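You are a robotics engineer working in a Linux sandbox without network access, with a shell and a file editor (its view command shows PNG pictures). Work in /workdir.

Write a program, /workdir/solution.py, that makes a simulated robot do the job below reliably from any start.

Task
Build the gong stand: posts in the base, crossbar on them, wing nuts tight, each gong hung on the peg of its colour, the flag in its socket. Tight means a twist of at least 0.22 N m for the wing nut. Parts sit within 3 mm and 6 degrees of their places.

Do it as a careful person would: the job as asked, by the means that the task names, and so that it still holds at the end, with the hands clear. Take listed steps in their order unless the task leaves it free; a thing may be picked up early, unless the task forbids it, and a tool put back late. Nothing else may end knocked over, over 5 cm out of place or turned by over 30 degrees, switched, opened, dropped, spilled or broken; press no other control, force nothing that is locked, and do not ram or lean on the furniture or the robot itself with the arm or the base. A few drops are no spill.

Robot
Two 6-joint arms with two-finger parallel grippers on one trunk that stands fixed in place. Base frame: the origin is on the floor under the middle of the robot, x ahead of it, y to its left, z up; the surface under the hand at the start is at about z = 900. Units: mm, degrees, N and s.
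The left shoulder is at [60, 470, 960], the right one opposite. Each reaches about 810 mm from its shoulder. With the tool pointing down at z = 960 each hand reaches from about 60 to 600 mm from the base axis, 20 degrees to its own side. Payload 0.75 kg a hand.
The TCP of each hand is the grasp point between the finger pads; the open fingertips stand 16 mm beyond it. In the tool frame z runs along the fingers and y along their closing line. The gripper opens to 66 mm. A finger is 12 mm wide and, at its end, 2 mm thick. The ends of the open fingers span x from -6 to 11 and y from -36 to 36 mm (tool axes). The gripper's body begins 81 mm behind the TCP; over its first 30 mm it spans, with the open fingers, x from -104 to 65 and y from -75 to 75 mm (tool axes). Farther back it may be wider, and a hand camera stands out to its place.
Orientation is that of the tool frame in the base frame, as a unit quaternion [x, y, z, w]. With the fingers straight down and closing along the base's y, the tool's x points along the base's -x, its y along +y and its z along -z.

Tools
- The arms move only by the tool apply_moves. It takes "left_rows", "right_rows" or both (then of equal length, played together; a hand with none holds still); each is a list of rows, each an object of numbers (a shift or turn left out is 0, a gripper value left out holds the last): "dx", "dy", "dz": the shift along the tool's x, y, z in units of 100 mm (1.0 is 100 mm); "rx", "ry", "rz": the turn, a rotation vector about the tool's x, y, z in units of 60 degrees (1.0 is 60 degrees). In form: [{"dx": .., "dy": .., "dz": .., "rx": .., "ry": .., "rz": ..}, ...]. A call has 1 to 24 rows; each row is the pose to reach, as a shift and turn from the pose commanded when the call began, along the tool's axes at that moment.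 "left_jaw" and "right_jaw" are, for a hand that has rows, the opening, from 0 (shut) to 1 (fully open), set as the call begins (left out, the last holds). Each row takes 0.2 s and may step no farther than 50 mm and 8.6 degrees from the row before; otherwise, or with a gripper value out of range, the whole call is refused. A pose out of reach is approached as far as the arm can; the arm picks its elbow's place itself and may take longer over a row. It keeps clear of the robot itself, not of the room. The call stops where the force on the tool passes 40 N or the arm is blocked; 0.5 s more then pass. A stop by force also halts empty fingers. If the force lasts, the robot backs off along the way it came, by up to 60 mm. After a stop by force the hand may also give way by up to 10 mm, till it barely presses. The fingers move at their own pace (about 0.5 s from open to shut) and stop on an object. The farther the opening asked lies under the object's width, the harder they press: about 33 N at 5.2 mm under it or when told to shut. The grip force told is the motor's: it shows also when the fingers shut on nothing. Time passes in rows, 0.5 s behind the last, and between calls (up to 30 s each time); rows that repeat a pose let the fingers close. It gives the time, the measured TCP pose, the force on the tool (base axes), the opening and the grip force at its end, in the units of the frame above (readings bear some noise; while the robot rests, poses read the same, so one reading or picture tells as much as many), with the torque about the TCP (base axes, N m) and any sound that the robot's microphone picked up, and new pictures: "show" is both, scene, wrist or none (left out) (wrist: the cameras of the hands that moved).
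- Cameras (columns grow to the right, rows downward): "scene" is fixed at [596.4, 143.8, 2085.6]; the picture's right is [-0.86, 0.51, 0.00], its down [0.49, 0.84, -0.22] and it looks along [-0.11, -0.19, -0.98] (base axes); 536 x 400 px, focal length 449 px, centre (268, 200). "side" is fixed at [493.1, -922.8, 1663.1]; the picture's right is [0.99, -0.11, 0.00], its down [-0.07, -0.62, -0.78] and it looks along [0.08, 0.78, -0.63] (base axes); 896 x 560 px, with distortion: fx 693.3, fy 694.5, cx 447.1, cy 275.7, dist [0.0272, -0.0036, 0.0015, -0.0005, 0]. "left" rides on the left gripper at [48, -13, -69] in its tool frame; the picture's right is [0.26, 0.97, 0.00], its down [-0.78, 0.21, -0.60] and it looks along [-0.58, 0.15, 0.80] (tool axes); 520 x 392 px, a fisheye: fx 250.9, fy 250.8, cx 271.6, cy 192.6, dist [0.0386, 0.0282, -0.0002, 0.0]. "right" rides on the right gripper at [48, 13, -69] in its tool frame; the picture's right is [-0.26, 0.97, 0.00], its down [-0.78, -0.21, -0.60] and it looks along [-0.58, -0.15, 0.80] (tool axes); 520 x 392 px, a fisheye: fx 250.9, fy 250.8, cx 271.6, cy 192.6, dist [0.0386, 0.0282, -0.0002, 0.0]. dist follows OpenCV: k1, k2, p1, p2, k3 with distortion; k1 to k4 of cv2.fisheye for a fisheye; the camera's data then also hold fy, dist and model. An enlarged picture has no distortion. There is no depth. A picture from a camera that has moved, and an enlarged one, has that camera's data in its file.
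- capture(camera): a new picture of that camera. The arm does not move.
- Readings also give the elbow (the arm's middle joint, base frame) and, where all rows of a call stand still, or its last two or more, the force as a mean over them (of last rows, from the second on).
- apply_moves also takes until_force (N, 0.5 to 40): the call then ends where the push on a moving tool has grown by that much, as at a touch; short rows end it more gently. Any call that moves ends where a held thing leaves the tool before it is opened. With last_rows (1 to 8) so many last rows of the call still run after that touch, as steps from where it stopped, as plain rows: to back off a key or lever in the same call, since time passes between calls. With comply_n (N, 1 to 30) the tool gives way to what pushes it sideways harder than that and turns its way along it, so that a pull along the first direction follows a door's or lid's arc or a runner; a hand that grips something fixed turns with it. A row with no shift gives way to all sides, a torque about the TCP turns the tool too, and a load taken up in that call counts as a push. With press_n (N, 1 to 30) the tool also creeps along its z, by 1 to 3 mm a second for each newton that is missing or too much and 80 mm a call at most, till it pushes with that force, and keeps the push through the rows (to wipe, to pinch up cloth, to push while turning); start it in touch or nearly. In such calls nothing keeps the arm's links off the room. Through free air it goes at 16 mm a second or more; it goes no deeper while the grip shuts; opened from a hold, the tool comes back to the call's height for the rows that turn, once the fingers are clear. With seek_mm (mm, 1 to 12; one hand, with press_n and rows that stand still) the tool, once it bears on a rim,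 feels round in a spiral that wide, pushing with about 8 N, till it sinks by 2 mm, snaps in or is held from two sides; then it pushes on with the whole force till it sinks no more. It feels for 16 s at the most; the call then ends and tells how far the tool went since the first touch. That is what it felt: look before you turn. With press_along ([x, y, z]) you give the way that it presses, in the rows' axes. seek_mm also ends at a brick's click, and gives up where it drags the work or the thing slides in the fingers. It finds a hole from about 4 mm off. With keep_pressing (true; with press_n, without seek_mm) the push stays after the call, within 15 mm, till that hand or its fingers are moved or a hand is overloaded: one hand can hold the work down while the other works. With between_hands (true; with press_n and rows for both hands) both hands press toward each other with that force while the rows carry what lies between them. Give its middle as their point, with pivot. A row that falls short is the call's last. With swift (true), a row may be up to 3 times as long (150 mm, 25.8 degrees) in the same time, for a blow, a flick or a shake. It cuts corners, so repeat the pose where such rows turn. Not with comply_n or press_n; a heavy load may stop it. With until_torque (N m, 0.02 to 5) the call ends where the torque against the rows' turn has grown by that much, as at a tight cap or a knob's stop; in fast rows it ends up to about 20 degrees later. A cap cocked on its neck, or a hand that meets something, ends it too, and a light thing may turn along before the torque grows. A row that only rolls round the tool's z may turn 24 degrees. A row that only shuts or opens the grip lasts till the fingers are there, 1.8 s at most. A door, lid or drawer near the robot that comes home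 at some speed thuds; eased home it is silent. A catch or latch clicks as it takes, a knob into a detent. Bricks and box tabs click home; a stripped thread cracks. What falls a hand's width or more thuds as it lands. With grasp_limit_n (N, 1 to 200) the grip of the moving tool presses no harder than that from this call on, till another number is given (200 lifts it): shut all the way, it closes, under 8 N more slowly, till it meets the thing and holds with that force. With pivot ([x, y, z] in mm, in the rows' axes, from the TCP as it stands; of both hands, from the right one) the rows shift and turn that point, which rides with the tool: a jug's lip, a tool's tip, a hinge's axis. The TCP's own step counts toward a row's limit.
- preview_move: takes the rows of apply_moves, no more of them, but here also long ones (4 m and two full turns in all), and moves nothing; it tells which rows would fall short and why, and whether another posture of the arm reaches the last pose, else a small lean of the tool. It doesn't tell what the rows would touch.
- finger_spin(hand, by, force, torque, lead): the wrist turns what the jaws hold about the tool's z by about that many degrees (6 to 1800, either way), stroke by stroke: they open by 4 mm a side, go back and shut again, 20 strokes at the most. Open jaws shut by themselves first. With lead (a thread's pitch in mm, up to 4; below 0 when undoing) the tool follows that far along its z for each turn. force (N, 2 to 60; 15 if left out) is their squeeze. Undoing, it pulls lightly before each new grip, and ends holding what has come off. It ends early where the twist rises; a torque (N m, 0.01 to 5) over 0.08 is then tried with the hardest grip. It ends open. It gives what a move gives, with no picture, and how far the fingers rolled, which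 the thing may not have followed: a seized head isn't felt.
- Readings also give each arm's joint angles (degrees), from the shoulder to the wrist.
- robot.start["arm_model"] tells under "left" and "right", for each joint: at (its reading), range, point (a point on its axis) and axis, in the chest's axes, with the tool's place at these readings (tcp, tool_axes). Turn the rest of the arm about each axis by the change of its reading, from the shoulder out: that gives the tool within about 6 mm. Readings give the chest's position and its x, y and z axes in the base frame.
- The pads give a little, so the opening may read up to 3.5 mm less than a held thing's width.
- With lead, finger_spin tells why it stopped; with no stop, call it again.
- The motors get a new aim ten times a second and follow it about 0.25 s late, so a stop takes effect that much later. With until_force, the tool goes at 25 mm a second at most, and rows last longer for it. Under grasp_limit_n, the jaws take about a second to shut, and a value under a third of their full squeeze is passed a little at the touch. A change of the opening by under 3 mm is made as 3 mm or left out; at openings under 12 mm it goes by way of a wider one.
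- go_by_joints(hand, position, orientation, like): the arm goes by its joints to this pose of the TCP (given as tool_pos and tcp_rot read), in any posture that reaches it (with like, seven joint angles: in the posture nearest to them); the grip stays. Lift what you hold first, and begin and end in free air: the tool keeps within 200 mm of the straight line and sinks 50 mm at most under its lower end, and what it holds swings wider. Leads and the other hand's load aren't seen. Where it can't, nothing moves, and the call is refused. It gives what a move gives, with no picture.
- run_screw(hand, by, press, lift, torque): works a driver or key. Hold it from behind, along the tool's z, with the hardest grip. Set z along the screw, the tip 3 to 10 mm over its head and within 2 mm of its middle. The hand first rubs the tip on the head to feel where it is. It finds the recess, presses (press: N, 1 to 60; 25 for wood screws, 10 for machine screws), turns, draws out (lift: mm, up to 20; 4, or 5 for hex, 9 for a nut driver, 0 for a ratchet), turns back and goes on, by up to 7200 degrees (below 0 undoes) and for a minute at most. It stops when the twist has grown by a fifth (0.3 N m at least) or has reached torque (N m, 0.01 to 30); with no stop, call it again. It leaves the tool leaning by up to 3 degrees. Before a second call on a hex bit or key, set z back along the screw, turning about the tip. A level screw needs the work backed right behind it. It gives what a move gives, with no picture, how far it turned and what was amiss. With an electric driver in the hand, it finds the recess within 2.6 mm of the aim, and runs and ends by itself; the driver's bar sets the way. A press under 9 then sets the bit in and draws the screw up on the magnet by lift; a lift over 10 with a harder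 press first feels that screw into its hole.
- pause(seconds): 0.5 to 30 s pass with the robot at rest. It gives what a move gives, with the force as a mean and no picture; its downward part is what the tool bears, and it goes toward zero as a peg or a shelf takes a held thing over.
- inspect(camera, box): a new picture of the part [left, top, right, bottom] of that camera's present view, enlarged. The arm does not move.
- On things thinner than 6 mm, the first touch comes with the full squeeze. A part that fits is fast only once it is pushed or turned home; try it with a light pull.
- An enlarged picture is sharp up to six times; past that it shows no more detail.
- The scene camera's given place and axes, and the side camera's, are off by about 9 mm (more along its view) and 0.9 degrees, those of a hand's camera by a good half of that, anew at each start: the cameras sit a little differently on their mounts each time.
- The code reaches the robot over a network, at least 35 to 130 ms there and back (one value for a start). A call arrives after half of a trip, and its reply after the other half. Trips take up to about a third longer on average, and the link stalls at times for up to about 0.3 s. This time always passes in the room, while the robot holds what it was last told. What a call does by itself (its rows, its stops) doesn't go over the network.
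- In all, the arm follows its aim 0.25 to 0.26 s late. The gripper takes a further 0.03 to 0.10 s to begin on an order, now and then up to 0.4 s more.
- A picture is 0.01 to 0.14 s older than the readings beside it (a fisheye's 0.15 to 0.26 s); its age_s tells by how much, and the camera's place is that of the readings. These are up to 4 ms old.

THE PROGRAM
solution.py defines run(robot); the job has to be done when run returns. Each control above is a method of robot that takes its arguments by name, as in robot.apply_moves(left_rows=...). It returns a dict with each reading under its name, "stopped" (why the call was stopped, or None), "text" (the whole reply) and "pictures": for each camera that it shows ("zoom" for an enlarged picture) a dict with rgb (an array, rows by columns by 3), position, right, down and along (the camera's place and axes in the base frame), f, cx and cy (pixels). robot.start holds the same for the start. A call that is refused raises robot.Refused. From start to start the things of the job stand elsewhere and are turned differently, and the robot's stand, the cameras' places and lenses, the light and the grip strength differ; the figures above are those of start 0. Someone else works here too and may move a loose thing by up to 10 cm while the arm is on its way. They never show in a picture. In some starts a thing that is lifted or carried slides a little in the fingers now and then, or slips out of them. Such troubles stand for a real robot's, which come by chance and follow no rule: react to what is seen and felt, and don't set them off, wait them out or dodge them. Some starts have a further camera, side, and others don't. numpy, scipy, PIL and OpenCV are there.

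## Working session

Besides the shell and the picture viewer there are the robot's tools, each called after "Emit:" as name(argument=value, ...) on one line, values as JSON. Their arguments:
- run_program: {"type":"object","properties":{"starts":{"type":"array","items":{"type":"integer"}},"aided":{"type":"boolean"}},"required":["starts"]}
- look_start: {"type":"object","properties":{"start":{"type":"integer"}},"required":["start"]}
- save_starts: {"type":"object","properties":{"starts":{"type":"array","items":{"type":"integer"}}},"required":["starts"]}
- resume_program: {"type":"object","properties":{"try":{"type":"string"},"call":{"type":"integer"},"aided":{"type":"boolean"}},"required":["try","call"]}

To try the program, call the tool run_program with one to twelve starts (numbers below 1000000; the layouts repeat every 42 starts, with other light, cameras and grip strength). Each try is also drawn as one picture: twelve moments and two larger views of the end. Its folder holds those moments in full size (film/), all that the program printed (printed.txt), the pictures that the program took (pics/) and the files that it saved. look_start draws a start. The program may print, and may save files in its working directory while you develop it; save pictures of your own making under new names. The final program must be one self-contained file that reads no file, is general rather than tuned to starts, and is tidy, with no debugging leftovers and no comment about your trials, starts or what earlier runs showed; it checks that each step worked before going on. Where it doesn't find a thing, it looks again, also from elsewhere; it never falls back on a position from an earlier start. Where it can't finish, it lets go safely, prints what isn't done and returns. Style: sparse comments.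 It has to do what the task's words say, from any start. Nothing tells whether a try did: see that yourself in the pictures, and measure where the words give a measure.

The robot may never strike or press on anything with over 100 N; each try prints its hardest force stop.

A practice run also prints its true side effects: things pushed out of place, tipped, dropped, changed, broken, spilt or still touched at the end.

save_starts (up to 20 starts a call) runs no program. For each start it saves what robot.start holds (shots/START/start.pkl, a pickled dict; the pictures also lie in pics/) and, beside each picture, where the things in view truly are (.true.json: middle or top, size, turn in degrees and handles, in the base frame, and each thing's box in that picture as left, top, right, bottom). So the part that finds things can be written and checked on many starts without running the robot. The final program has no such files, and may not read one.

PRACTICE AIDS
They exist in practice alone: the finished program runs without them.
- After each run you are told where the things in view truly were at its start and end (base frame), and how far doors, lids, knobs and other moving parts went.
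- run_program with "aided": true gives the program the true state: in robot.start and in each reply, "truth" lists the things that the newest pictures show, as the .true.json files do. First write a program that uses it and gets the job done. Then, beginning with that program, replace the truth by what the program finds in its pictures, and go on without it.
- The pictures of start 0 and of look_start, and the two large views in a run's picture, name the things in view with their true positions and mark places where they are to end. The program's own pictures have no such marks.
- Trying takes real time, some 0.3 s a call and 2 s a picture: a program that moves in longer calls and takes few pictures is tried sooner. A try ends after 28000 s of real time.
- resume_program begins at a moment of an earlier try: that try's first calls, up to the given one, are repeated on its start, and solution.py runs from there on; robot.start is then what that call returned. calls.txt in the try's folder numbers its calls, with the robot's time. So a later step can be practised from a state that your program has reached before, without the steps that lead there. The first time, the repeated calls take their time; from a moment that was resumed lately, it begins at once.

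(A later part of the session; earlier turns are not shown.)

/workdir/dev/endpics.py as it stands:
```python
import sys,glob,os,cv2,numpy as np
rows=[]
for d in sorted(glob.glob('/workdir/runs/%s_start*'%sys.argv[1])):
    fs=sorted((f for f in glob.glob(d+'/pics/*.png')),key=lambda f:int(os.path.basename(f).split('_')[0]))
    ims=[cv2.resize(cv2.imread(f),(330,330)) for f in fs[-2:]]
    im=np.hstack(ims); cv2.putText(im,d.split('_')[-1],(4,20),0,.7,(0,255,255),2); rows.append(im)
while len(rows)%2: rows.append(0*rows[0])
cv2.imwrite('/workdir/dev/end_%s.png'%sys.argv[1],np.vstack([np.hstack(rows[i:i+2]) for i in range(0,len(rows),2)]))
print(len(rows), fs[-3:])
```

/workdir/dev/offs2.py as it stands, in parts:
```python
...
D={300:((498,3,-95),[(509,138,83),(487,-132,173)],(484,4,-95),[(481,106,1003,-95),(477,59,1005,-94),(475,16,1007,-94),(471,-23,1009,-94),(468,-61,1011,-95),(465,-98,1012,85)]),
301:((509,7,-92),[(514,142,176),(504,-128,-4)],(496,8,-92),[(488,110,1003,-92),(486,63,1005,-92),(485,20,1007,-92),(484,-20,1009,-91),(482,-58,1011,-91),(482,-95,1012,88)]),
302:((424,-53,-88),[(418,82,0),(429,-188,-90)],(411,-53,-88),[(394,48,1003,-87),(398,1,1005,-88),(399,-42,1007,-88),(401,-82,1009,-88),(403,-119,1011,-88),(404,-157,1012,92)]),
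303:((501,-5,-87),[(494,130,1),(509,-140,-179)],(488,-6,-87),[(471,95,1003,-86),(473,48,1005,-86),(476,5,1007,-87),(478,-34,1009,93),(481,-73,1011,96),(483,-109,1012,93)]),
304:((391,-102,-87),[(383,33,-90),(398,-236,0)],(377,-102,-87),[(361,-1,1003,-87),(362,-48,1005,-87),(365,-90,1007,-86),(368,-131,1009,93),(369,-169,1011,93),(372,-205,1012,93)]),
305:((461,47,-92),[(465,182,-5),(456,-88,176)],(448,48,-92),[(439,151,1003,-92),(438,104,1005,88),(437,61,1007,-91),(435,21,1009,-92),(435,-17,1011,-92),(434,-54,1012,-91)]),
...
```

View /workdir/dev/end_060.png

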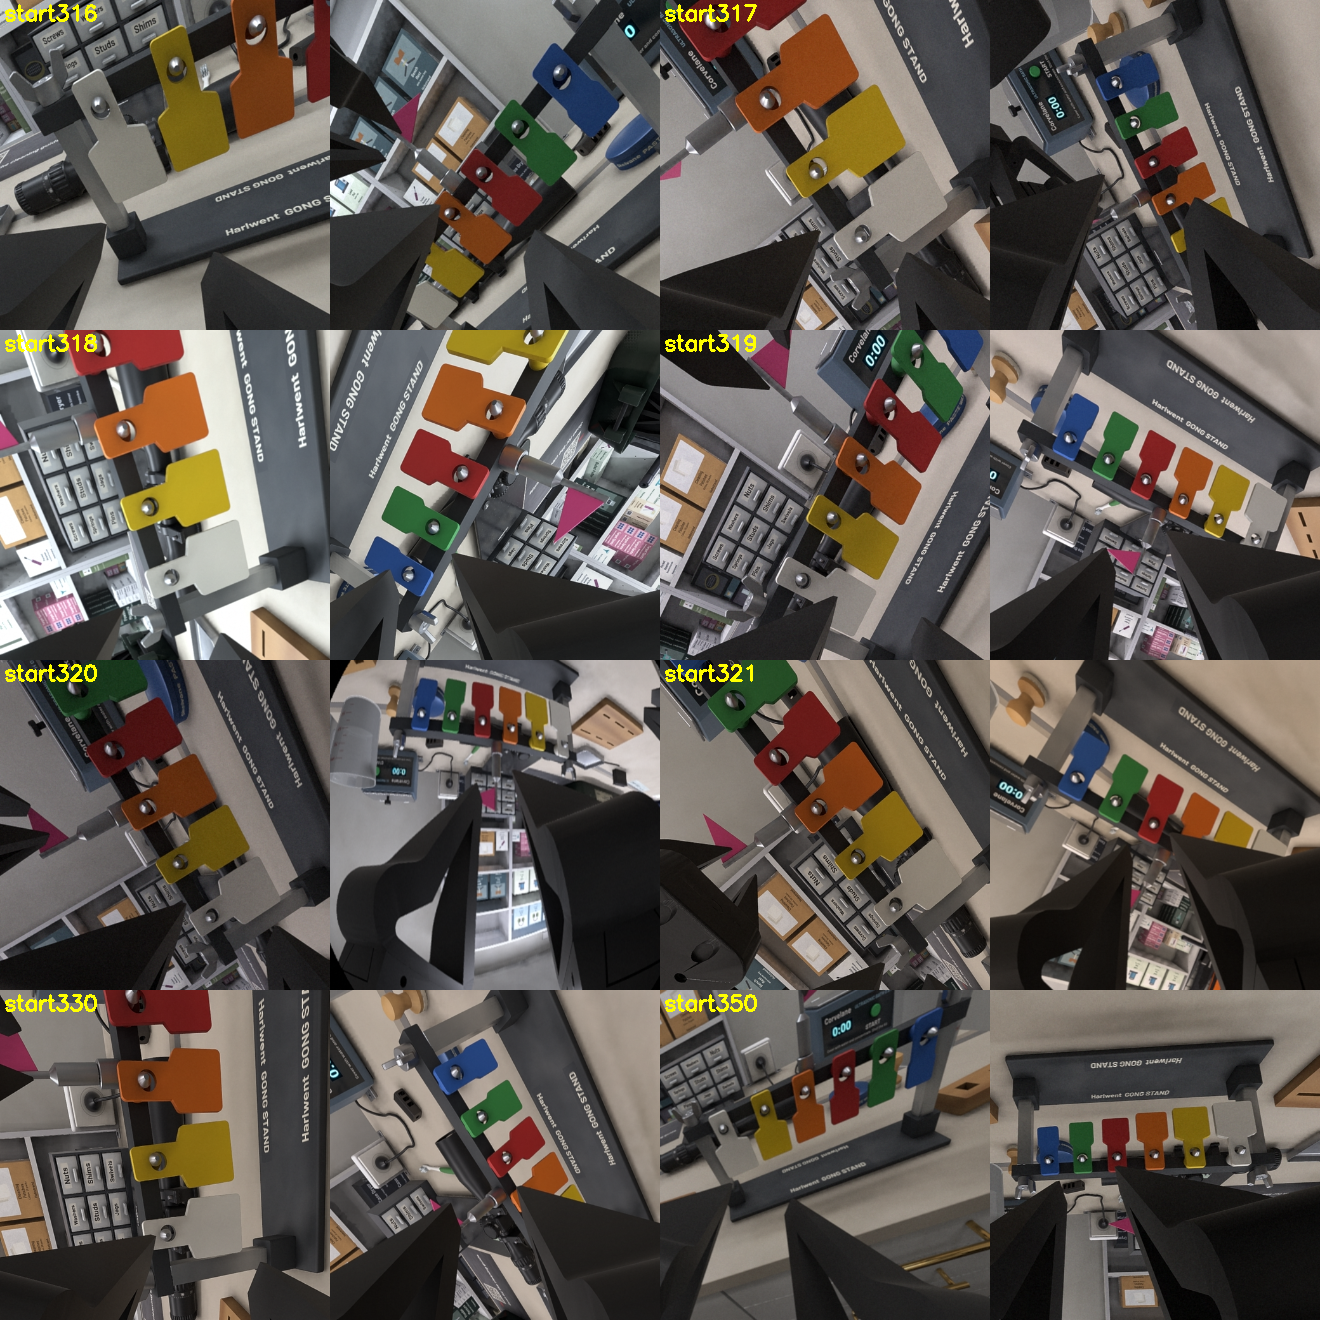

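Emit:
run_program(starts=[322,323,324,325,326,327])

```text
start 322: the program ran to its end; ended at 1671 s after 957 calls; force stops 0; side effects: none; picture: runs/061_start322/film.png
truly, at the start (base frame, mm): gong stand base middle [393.0, -40.0, 917.0], turned -86.0 degrees; square post middle [423.0, -242.0, 974.0], turned -85.0 degrees; square post middle [427.0, -292.0, 974.0], turned -85.0 degrees; white gong middle [326.0, 281.0, 942.0], turned -124.0 degrees; yellow gong middle [357.0, 191.0, 940.0], turned -124.0 degrees; orange gong middle [422.0, 287.0, 938.0], turned -124.0 degrees; red gong middle [359.0, 329.0, 936.0], turned -124.0 degrees; green gong middle [389.0, 239.0, 935.0], turned -124.0 degrees; blue gong middle [294.0, 233.0, 933.0], turned -124.0 degrees; crossbar middle [278.0, -64.0, 914.0], turned -89.0 degrees; wind flag middle [433.0, -358.0, 942.0], turned -85.0 degrees; wing nut middle [276.0, -253.0, 908.0], turned -121.0 degrees; wing nut middle [482.0, -406.0, 908.0], turned -1.0 degrees; slotted gong holder middle [358.0, 260.0, 908.0], turned -124.0 degrees; wax tin lid middle [525.0, -170.0, 919.0], turned -90.0 degrees; post holder middle [427.0, -292.0, 912.0], turned -85.0 degrees
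truly, at the end (base frame, mm): gong stand base middle [393.0, -40.0, 917.0], turned -86.0 degrees; square post middle [384.0, 95.0, 977.0], turned 1.0 degrees; square post middle [401.0, -174.0, 977.0], turned -89.0 degrees; white gong middle [363.0, 62.0, 1003.0], turned -87.0 degrees; yellow gong middle [366.0, 15.0, 1005.0], turned -86.0 degrees; orange gong middle [367.0, -28.0, 1007.0], turned -86.0 degrees; red gong middle [371.0, -68.0, 1009.0], turned -87.0 degrees; green gong middle [372.0, -106.0, 1011.0], turned -87.0 degrees; blue gong middle [375.0, -143.0, 1012.0], turned 93.0 degrees; crossbar middle [380.0, -39.0, 1034.0], turned -87.0 degrees; wind flag middle [393.0, -56.0, 1071.0], turned -87.0 degrees; wing nut middle [384.0, 95.0, 1045.0], turned 87.0 degrees; wing nut middle [401.0, -174.0, 1045.0], turned 161.0 degrees; empty rifle magazine middle [525.0, 635.0, 927.0], turned -78.0 degrees; hex key middle [525.0, 530.0, 902.0], turned -70.0 degrees; post holder middle [425.0, -294.0, 912.0], turned -85.0 degrees
The gong stand is built.

start 323: the program ran to its end; ended at 1891 s after 1105 calls; force stops 0; side effects: none; picture: runs/061_start323/film.png
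truly, at the start (base frame, mm): gong stand base middle [552.0, -85.0, 917.0], turned -81.0 degrees; square post middle [557.0, -297.0, 974.0], turned -117.0 degrees; square post middle [535.0, -342.0, 974.0], turned -117.0 degrees; white gong middle [448.0, 210.0, 942.0], turned -81.0 degrees; yellow gong middle [532.0, 165.0, 940.0], turned -81.0 degrees; orange gong middle [515.0, 279.0, 938.0], turned -81.0 degrees; red gong middle [440.0, 268.0, 936.0], turned -81.0 degrees; green gong middle [524.0, 222.0, 935.0], turned -81.0 degrees; blue gong middle [457.0, 153.0, 933.0], turned -81.0 degrees; crossbar middle [433.0, -72.0, 914.0], turned -91.0 degrees; wind flag middle [505.0, -402.0, 942.0], turned -117.0 degrees; wing nut middle [436.0, -277.0, 908.0], turned -178.0 degrees; wing nut middle [426.0, -367.0, 908.0], turned 26.0 degrees; empty rifle magazine middle [675.0, 585.0, 927.0], turned -78.0 degrees; post holder middle [535.0, -342.0, 912.0], turned -117.0 degrees
truly, at the end (base frame, mm): gong stand base middle [486.0, -67.0, 917.0], turned -68.0 degrees; square post middle [435.0, 57.0, 977.0], turned -70.0 degrees; square post middle [538.0, -192.0, 977.0], turned -70.0 degrees; white gong middle [425.0, 18.0, 1003.0], turned -67.0 degrees; yellow gong middle [442.0, -25.0, 1005.0], turned 112.0 degrees; orange gong middle [458.0, -65.0, 1007.0], turned 112.0 degrees; red gong middle [473.0, -102.0, 1009.0], turned 113.0 degrees; green gong middle [488.0, -137.0, 1011.0], turned 112.0 degrees; blue gong middle [502.0, -171.0, 1012.0], turned 112.0 degrees; crossbar middle [473.0, -72.0, 1034.0], turned -67.0 degrees; wind flag middle [491.0, -83.0, 1070.0], turned -68.0 degrees; wing nut middle [435.0, 57.0, 1045.0], turned 108.0 degrees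; wing nut middle [538.0, -192.0, 1045.0], turned 138.0 degrees; post holder middle [535.0, -342.0, 912.0], turned -116.0 degrees; empty rifle magazine middle [675.0, 585.0, 927.0], turned -78.0 degrees
truly, parts that move: top store unit drawer slides from 0 (shut) to 475 (open) mm: 0 at the start, 0 to 0 on the way, 0 at the end
The gong stand is built.

start 324: the program ran to its end; ended at 1624 s after 908 calls; force stops 0; side effects: none; picture: runs/061_start324/film.png
truly, at the start (base frame, mm): gong stand base middle [472.0, 42.0, 917.0], turned -88.0 degrees; square post middle [504.0, -195.0, 974.0], turned -105.0 degrees; square post middle [491.0, -243.0, 974.0], turned -105.0 degrees; white gong middle [334.0, 325.0, 942.0], turned -80.0 degrees; yellow gong middle [419.0, 281.0, 940.0], turned -80.0 degrees; orange gong middle [400.0, 395.0, 938.0], turned -80.0 degrees; red gong middle [325.0, 383.0, 936.0], turned -80.0 degrees; green gong middle [409.0, 338.0, 935.0], turned -80.0 degrees; blue gong middle [344.0, 268.0, 933.0], turned -80.0 degrees; crossbar middle [320.0, 22.0, 914.0], turned -90.0 degrees; wind flag middle [473.0, -307.0, 942.0], turned -105.0 degrees; wing nut middle [401.0, -300.0, 908.0], turned -34.0 degrees; wing nut middle [375.0, -194.0, 908.0], turned -95.0 degrees; slotted gong holder middle [372.0, 332.0, 908.0], turned -80.0 degrees; rifle scope middle [625.0, 192.0, 929.0], turned -88.0 degrees; post holder middle [491.0, -243.0, 912.0], turned -105.0 degrees
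truly, at the end (base frame, mm): gong stand base middle [471.0, 30.0, 917.0], turned -89.0 degrees; square post middle [468.0, 165.0, 977.0], turned -2.0 degrees; square post middle [474.0, -105.0, 977.0], turned 178.0 degrees; white gong middle [445.0, 133.0, 1003.0], turned -89.0 degrees; yellow gong middle [445.0, 86.0, 1005.0], turned -88.0 degrees; orange gong middle [446.0, 43.0, 1007.0], turned -88.0 degrees; red gong middle [447.0, 3.0, 1009.0], turned -89.0 degrees; green gong middle [448.0, -35.0, 1011.0], turned -89.0 degrees; blue gong middle [449.0, -72.0, 1012.0], turned -89.0 degrees; crossbar middle [458.0, 31.0, 1034.0], turned -89.0 degrees; wind flag middle [471.0, 16.0, 1071.0], turned -89.0 degrees; wing nut middle [474.0, -105.0, 1045.0], turned 148.0 degrees; wing nut middle [468.0, 165.0, 1045.0], turned 120.0 degrees; slotted gong holder middle [372.0, 332.0, 908.0], turned -80.0 degrees; hex key middle [575.0, 630.0, 902.0], turned -70.0 degrees; empty rifle magazine middle [575.0, 735.0, 927.0], turned -78.0 degrees
truly, parts that move: top store unit drawer slides from 0 (shut) to 475 (open) mm: 0 at the start, 0 to 0 on the way, 0 at the end; kitchen scale tare button slides from 0 (shut) to 2 (open) mm: -0 at the start, -0 to -0 on the way, -0 at the end
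The gong stand is built.

start 325: the program ran to its end; ended at 1477 s after 858 calls; force stops 0; side effects: none; picture: runs/061_start325/film.png
truly, at the start (base frame, mm): gong stand base middle [461.0, 22.0, 917.0], turned -88.0 degrees; square post middle [471.0, -254.0, 974.0], turned -85.0 degrees; square post middle [475.0, -303.0, 974.0], turned -85.0 degrees; white gong middle [342.0, 296.0, 942.0], turned -77.0 degrees; yellow gong middle [429.0, 257.0, 940.0], turned -77.0 degrees; orange gong middle [402.0, 370.0, 938.0], turned -77.0 degrees; red gong middle [328.0, 352.0, 936.0], turned -77.0 degrees; green gong middle [416.0, 313.0, 935.0], turned -77.0 degrees; blue gong middle [355.0, 239.0, 933.0], turned -77.0 degrees; crossbar middle [361.0, 16.0, 914.0], turned -96.0 degrees; wind flag middle [481.0, -370.0, 942.0], turned -85.0 degrees; wing nut middle [359.0, -292.0, 908.0], turned -28.0 degrees; wing nut middle [533.0, -377.0, 908.0], turned -96.0 degrees; slotted gong holder middle [379.0, 305.0, 908.0], turned -77.0 degrees; post holder middle [475.0, -303.0, 912.0], turned -85.0 degrees; rifle scope middle [625.0, 142.0, 929.0], turned -88.0 degrees
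truly, at the end (base frame, mm): gong stand base middle [461.0, 22.0, 917.0], turned -88.0 degrees; square post middle [456.0, 157.0, 977.0], turned -1.0 degrees; square post middle [466.0, -113.0, 977.0], turned -91.0 degrees; white gong middle [433.0, 123.0, 1003.0], turned 93.0 degrees; yellow gong middle [436.0, 77.0, 1005.0], turned -88.0 degrees; orange gong middle [437.0, 34.0, 1007.0], turned -88.0 degrees; red gong middle [439.0, -6.0, 1009.0], turned -88.0 degrees; green gong middle [440.0, -45.0, 1011.0], turned -88.0 degrees; blue gong middle [442.0, -81.0, 1012.0], turned -88.0 degrees; crossbar middle [448.0, 22.0, 1034.0], turned -88.0 degrees; wind flag middle [462.0, 5.0, 1070.0], turned -88.0 degrees; wing nut middle [456.0, 157.0, 1045.0], turned 100.0 degrees; wing nut middle [466.0, -113.0, 1045.0], turned 163.0 degrees; slotted gong holder middle [378.0, 305.0, 908.0], turned -77.0 degrees; hex key middle [575.0, 580.0, 902.0], turned -70.0 degrees; empty rifle magazine middle [575.0, 685.0, 927.0], turned -78.0 degrees
truly, parts that move: top store unit drawer slides from 0 (shut) to 475 (open) mm: 0 at the start, 0 to 0 on the way, 0 at the end; kitchen scale tare button slides from 0 (shut) to 2 (open) mm: -0 at the start, -0 to -0 on the way, -0 at the end
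The gong stand is built.

start 326: the program ran to its end; ended at 1742 s after 1066 calls; force stops 0; side effects: none; picture: runs/061_start326/film.png
truly, at the start (base frame, mm): gong stand base middle [519.0, -37.0, 917.0], turned -89.0 degrees; square post middle [427.0, -268.0, 974.0], turned -90.0 degrees; square post middle [427.0, -318.0, 974.0], turned -90.0 degrees; white gong middle [401.0, 254.0, 942.0], turned -100.0 degrees; yellow gong middle [465.0, 183.0, 940.0], turned -100.0 degrees; orange gong middle [486.0, 297.0, 938.0], turned -100.0 degrees; red gong middle [411.0, 311.0, 936.0], turned -100.0 degrees; green gong middle [476.0, 240.0, 935.0], turned -100.0 degrees; blue gong middle [390.0, 197.0, 933.0], turned -100.0 degrees; crossbar middle [392.0, -33.0, 914.0], turned 101.0 degrees; wind flag middle [427.0, -384.0, 942.0], turned -90.0 degrees; wing nut middle [362.0, -311.0, 908.0], turned 110.0 degrees; wing nut middle [558.0, -390.0, 908.0], turned -159.0 degrees; slotted gong holder middle [438.0, 247.0, 908.0], turned -100.0 degrees; post holder middle [427.0, -318.0, 912.0], turned -90.0 degrees; wax tin lid middle [625.0, -170.0, 919.0], turned -90.0 degrees
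truly, at the end (base frame, mm): gong stand base middle [492.0, -37.0, 917.0], turned -79.0 degrees; square post middle [466.0, 95.0, 977.0], turned 10.0 degrees; square post middle [518.0, -170.0, 977.0], turned -81.0 degrees; white gong middle [448.0, 58.0, 1003.0], turned -79.0 degrees; yellow gong middle [458.0, 12.0, 1005.0], turned -78.0 degrees; orange gong middle [465.0, -31.0, 1007.0], turned -79.0 degrees; red gong middle [473.0, -70.0, 1009.0], turned -79.0 degrees; green gong middle [481.0, -107.0, 1011.0], turned -79.0 degrees; blue gong middle [488.0, -143.0, 1012.0], turned -79.0 degrees; crossbar middle [479.0, -40.0, 1034.0], turned -79.0 degrees; wind flag middle [494.0, -52.0, 1071.0], turned -79.0 degrees; wing nut middle [465.0, 95.0, 1045.0], turned 41.0 degrees; wing nut middle [517.0, -170.0, 1045.0], turned 168.0 degrees; post holder middle [428.0, -318.0, 912.0], turned -91.0 degrees; empty rifle magazine middle [625.0, 635.0, 927.0], turned -78.0 degrees; hex key middle [625.0, 530.0, 902.0], turned -70.0 degrees
truly, parts that move: kitchen scale tare button slides from 0 (shut) to 2 (open) mm: -0 at the start, -0 to -0 on the way, -0 at the end
The gong stand is built.

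start 327: the program ran to its end; ended at 1962 s after 1134 calls; force stops 0; side effects: none; picture: runs/061_start327/film.png
truly, at the start (base frame, mm): gong stand base middle [521.0, -83.0, 917.0], turned -89.0 degrees; square post middle [443.0, -348.0, 974.0], turned -82.0 degrees; square post middle [450.0, -398.0, 974.0], turned -82.0 degrees; white gong middle [405.0, 186.0, 942.0], turned -82.0 degrees; yellow gong middle [489.0, 139.0, 940.0], turned -82.0 degrees; orange gong middle [472.0, 254.0, 938.0], turned -82.0 degrees; red gong middle [397.0, 243.0, 936.0], turned -82.0 degrees; green gong middle [480.0, 197.0, 935.0], turned -82.0 degrees; blue gong middle [414.0, 129.0, 933.0], turned -82.0 degrees; crossbar middle [383.0, -90.0, 914.0], turned -87.0 degrees; wind flag middle [458.0, -464.0, 942.0], turned -82.0 degrees; wing nut middle [371.0, -317.0, 908.0], turned 17.0 degrees; wing nut middle [558.0, -423.0, 908.0], turned 179.0 degrees; slotted gong holder middle [443.0, 191.0, 908.0], turned -82.0 degrees; post holder middle [450.0, -398.0, 912.0], turned -82.0 degrees; wax tin lid middle [625.0, -220.0, 919.0], turned -90.0 degrees
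truly, at the end (base frame, mm): gong stand base middle [476.0, -64.0, 917.0], turned -73.0 degrees; square post middle [437.0, 65.0, 977.0], turned 14.0 degrees; square post middle [515.0, -193.0, 977.0], turned -76.0 degrees; white gong middle [422.0, 26.0, 1003.0], turned -73.0 degrees; yellow gong middle [437.0, -18.0, 1005.0], turned -73.0 degrees; orange gong middle [449.0, -60.0, 1007.0], turned 106.0 degrees; red gong middle [461.0, -98.0, 1009.0], turned 107.0 degrees; green gong middle [472.0, -135.0, 1011.0], turned 106.0 degrees; blue gong middle [483.0, -170.0, 1012.0], turned 106.0 degrees; crossbar middle [463.0, -68.0, 1034.0], turned -73.0 degrees; wind flag middle [480.0, -79.0, 1071.0], turned -73.0 degrees; wing nut middle [437.0, 65.0, 1045.0], turned 102.0 degrees; wing nut middle [515.0, -193.0, 1045.0], turned 149.0 degrees; post holder middle [448.0, -398.0, 912.0], turned -81.0 degrees; empty rifle magazine middle [625.0, 585.0, 927.0], turned -78.0 degrees; hex key middle [625.0, 480.0, 902.0], turned -70.0 degrees
truly, parts that move: top store unit drawer slides from 0 (shut) to 475 (open) mm: 0 at the start, 0 to 0 on the way, 0 at the end; kitchen scale tare button slides from 0 (shut) to 2 (open) mm: -0 at the start, -0 to -0 on the way, -0 at the end
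The gong stand is built.
```

```bash
cd /workdir; cmp solution.py final_060.py && echo same; cd dev; export OMP_NUM_THREADS=1 OPENBLAS_NUM_THREADS=1 PYTHONPATH=.:$PYTHONPATH
grep -q '^D.update({322' offs_more.py || cat >> offs_more.py <<'EOF'

D.update({322:((393,-40,-86),[(384,95,1),(401,-174,-89)],(380,-39,-87),[(363,62,1003,-87),(366,15,1005,-86),(367,-28,1007,-86),(371,-68,1009,-87),(372,-106,1011,-87),(375,-143,1012,93)]),
323:((486,-67,-68),[(435,57,-70),(538,-192,-70)],(473,-72,-67),[(425,18,1003,-67),(442,-25,1005,112),(458,-65,1007,112),(473,-102,1009,113),(488,-137,1011,112),(502,-171,1012,112)]),
324:((471,30,-89),[(468,165,-2),(474,-105,178)],(458,31,-89),[(445,133,1003,-89),(445,86,1005,-88),(446,43,1007,-88),(447,3,1009,-89),(448,-35,1011,-89),(449,-72,1012,-89)]),
325:((461,22,-88),[(456,157,-1),(466,-113,-91)],(448,22,-88),[(433,123,1003,93),(436,77,1005,-88),(437,34,1007,-88),(439,-6,1009,-88),(440,-45,1011,-88),(442,-81,1012,-88)]),
326:((492,-37,-79),[(466,95,10),(518,-170,-81)],(479,-40,-79),[(448,58,1003,-79),(458,12,1005,-78),(465,-31,1007,-79),(473,-70,1009,-79),(481,-107,1011,-79),(488,-143,1012,-79)]),
327:((476,-64,-73),[(437,65,14),(515,-193,-76)],(463,-68,-73),[(422,26,1003,-73),(437,-18,1005,-73),(449,-60,1007,106),(461,-98,1009,107),(472,-135,1011,106),(483,-170,1012,106)])})
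EOF
python3 offs2.py 322; python3 endpics.py 061; ls -la end_061.png; for s in 322 323 324 325 326 327; do echo "== $s"; cat ../runs/061_start$s/printed.txt; done
```

```text
same
350 bar [-1.  0.] post yaw [-3, -3] along peg [ 1.  0.  0.  1. -0.  1.] x [0. 0. 0. 0. 0. 0.] dz [0 0 0 0 0 0] yaw [ 0  0  0  0 -1 -1]
330 bar [-0.1 -0.2] post yaw [-2, -3] along peg [0.8 0.5 0.7 1.5 2.5 0.7] x [-0. -0.  0. -0.  0.  1.] dz [0 0 0 0 0 0] yaw [0 1 0 0 0 0]
322 bar [-1.7  0.1] post yaw [-3, -3] along peg [ 0.3  0.8 -0.4  1.5  0.5  1.6] x [0. 0. 0. 0. 0. 1.] dz [0 0 0 0 0 0] yaw [0 1 1 0 0 0]
323 bar [-0.5 -0.9] post yaw [-2, -2] along peg [3.  1.8 0.9 0.3 0.4 0. ] x [ 0. -0. -0. -0. -0. -1.] dz [0 0 0 0 0 0] yaw [ 0 -1 -1  0 -1 -1]
324 bar [-1.2  0. ] post yaw [-3, -3] along peg [ 0.8 -0.   0.2  0.5  0.8  1.2] x [-0. -0. -0. -0. -0. -0.] dz [0 0 0 0 0 0] yaw [0 1 1 0 0 0]
325 bar [-0.5  0. ] post yaw [-3, -3] along peg [0.5 1.9 1.4 2.  1.7 2.4] x [ 1. -0. -0. -0.  1. -0.] dz [0 0 0 0 0 0] yaw [1 0 0 0 0 0]
326 bar [ 0.5 -0.3] post yaw [-1, -2] along peg [ 0.3  1.3 -0.   0.4  1.2  1.2] x [-0. -0.  0.  0.  0. -0.] dz [0 0 0 0 0 0] yaw [0 1 0 0 0 0]
327 bar [ 0.  -0.6] post yaw [-3, -3] along peg [0.3 1.8 1.  1.3 1.  1.3] x [ 0. -0.  0.  0.  1.  0.] dz [0 0 0 0 0 0] yaw [ 0  0 -1  0 -1 -1]
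6 ['/workdir/runs/061_start327/pics/1181_zoom.png', '/workdir/runs/061_start327/pics/1185_zoom.png', '/workdir/runs/061_start327/pics/1187_zoom.png']
-rw-r--r-- 1 agent agent 2155537 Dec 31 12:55 end_061.png
== 322
The gong stand is built.
== 323
The gong stand is built.
== 324
The gong stand is built.
== 325
The gong stand is built.
== 326
The gong stand is built.
== 327
The gong stand is built.
```

View /workdir/dev/end_061.png

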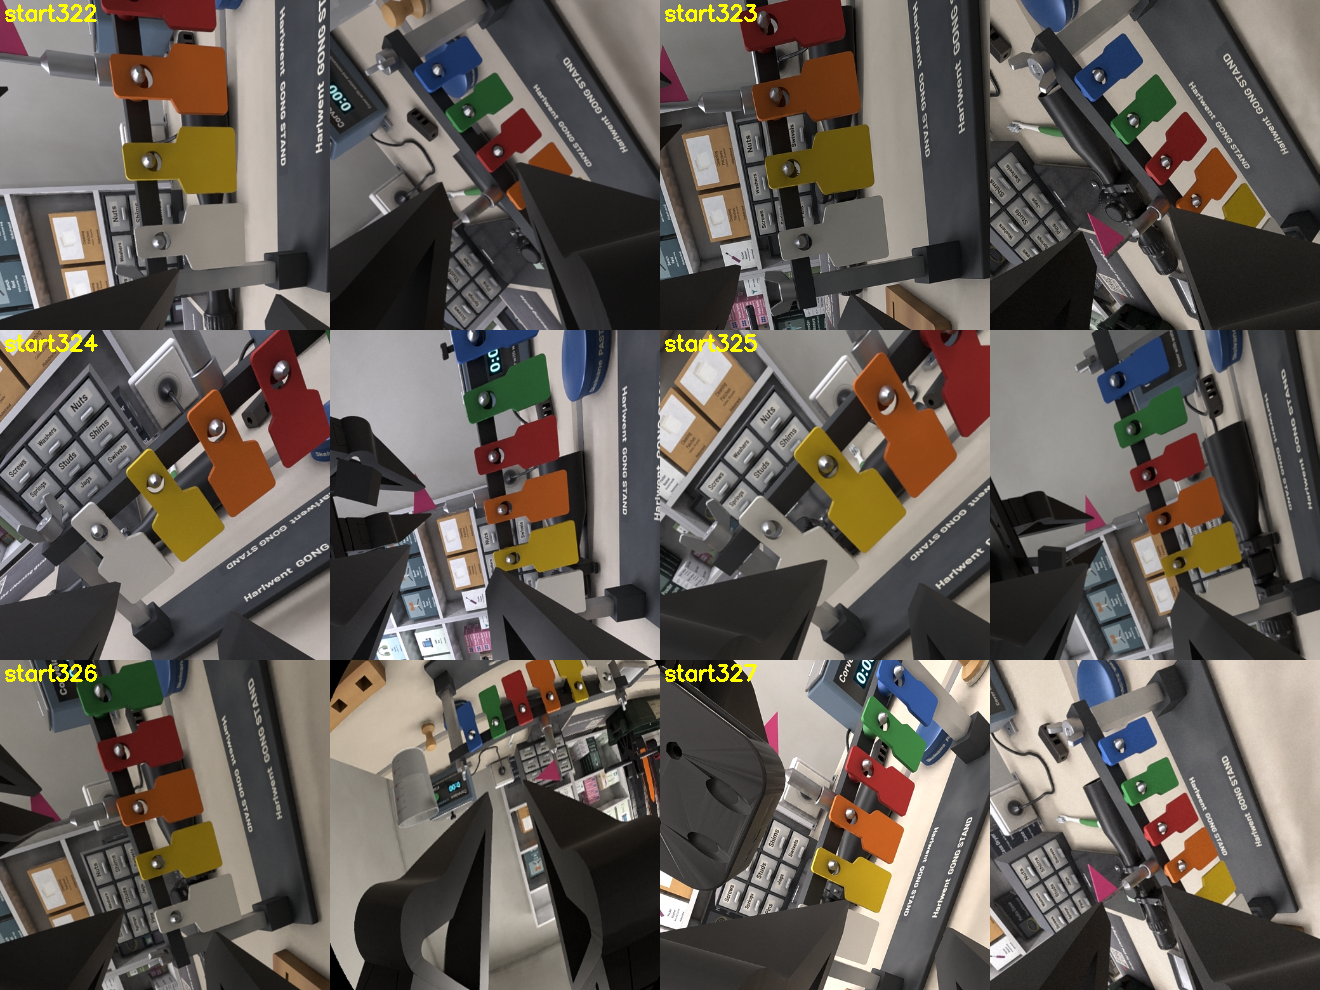

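```bash
cd /workdir; python3 -c "
import numpy as np
a=np.arctan2(-192-57,538-435); print('start 323, bar direction from the two posts',np.degrees(a).round(2))
R=np.array([[np.cos(a),np.sin(a)],[-np.sin(a),np.cos(a)]])
g=np.array([(425,18),(442,-25),(458,-65),(473,-102),(488,-137),(502,-171)])
print('along peg',(((g-(473,-72))@R.T)[:,1]+12).round(1))"; python3 -m py_compile solution.py && echo compiles; grep -n 'open(\|imread\|imwrite\|pickle\|truth' solution.py | head
```

```text
start 323, bar direction from the two posts -67.53
along peg [2.  1.3 0.8 0.5 1.  1. ]
compiles
```

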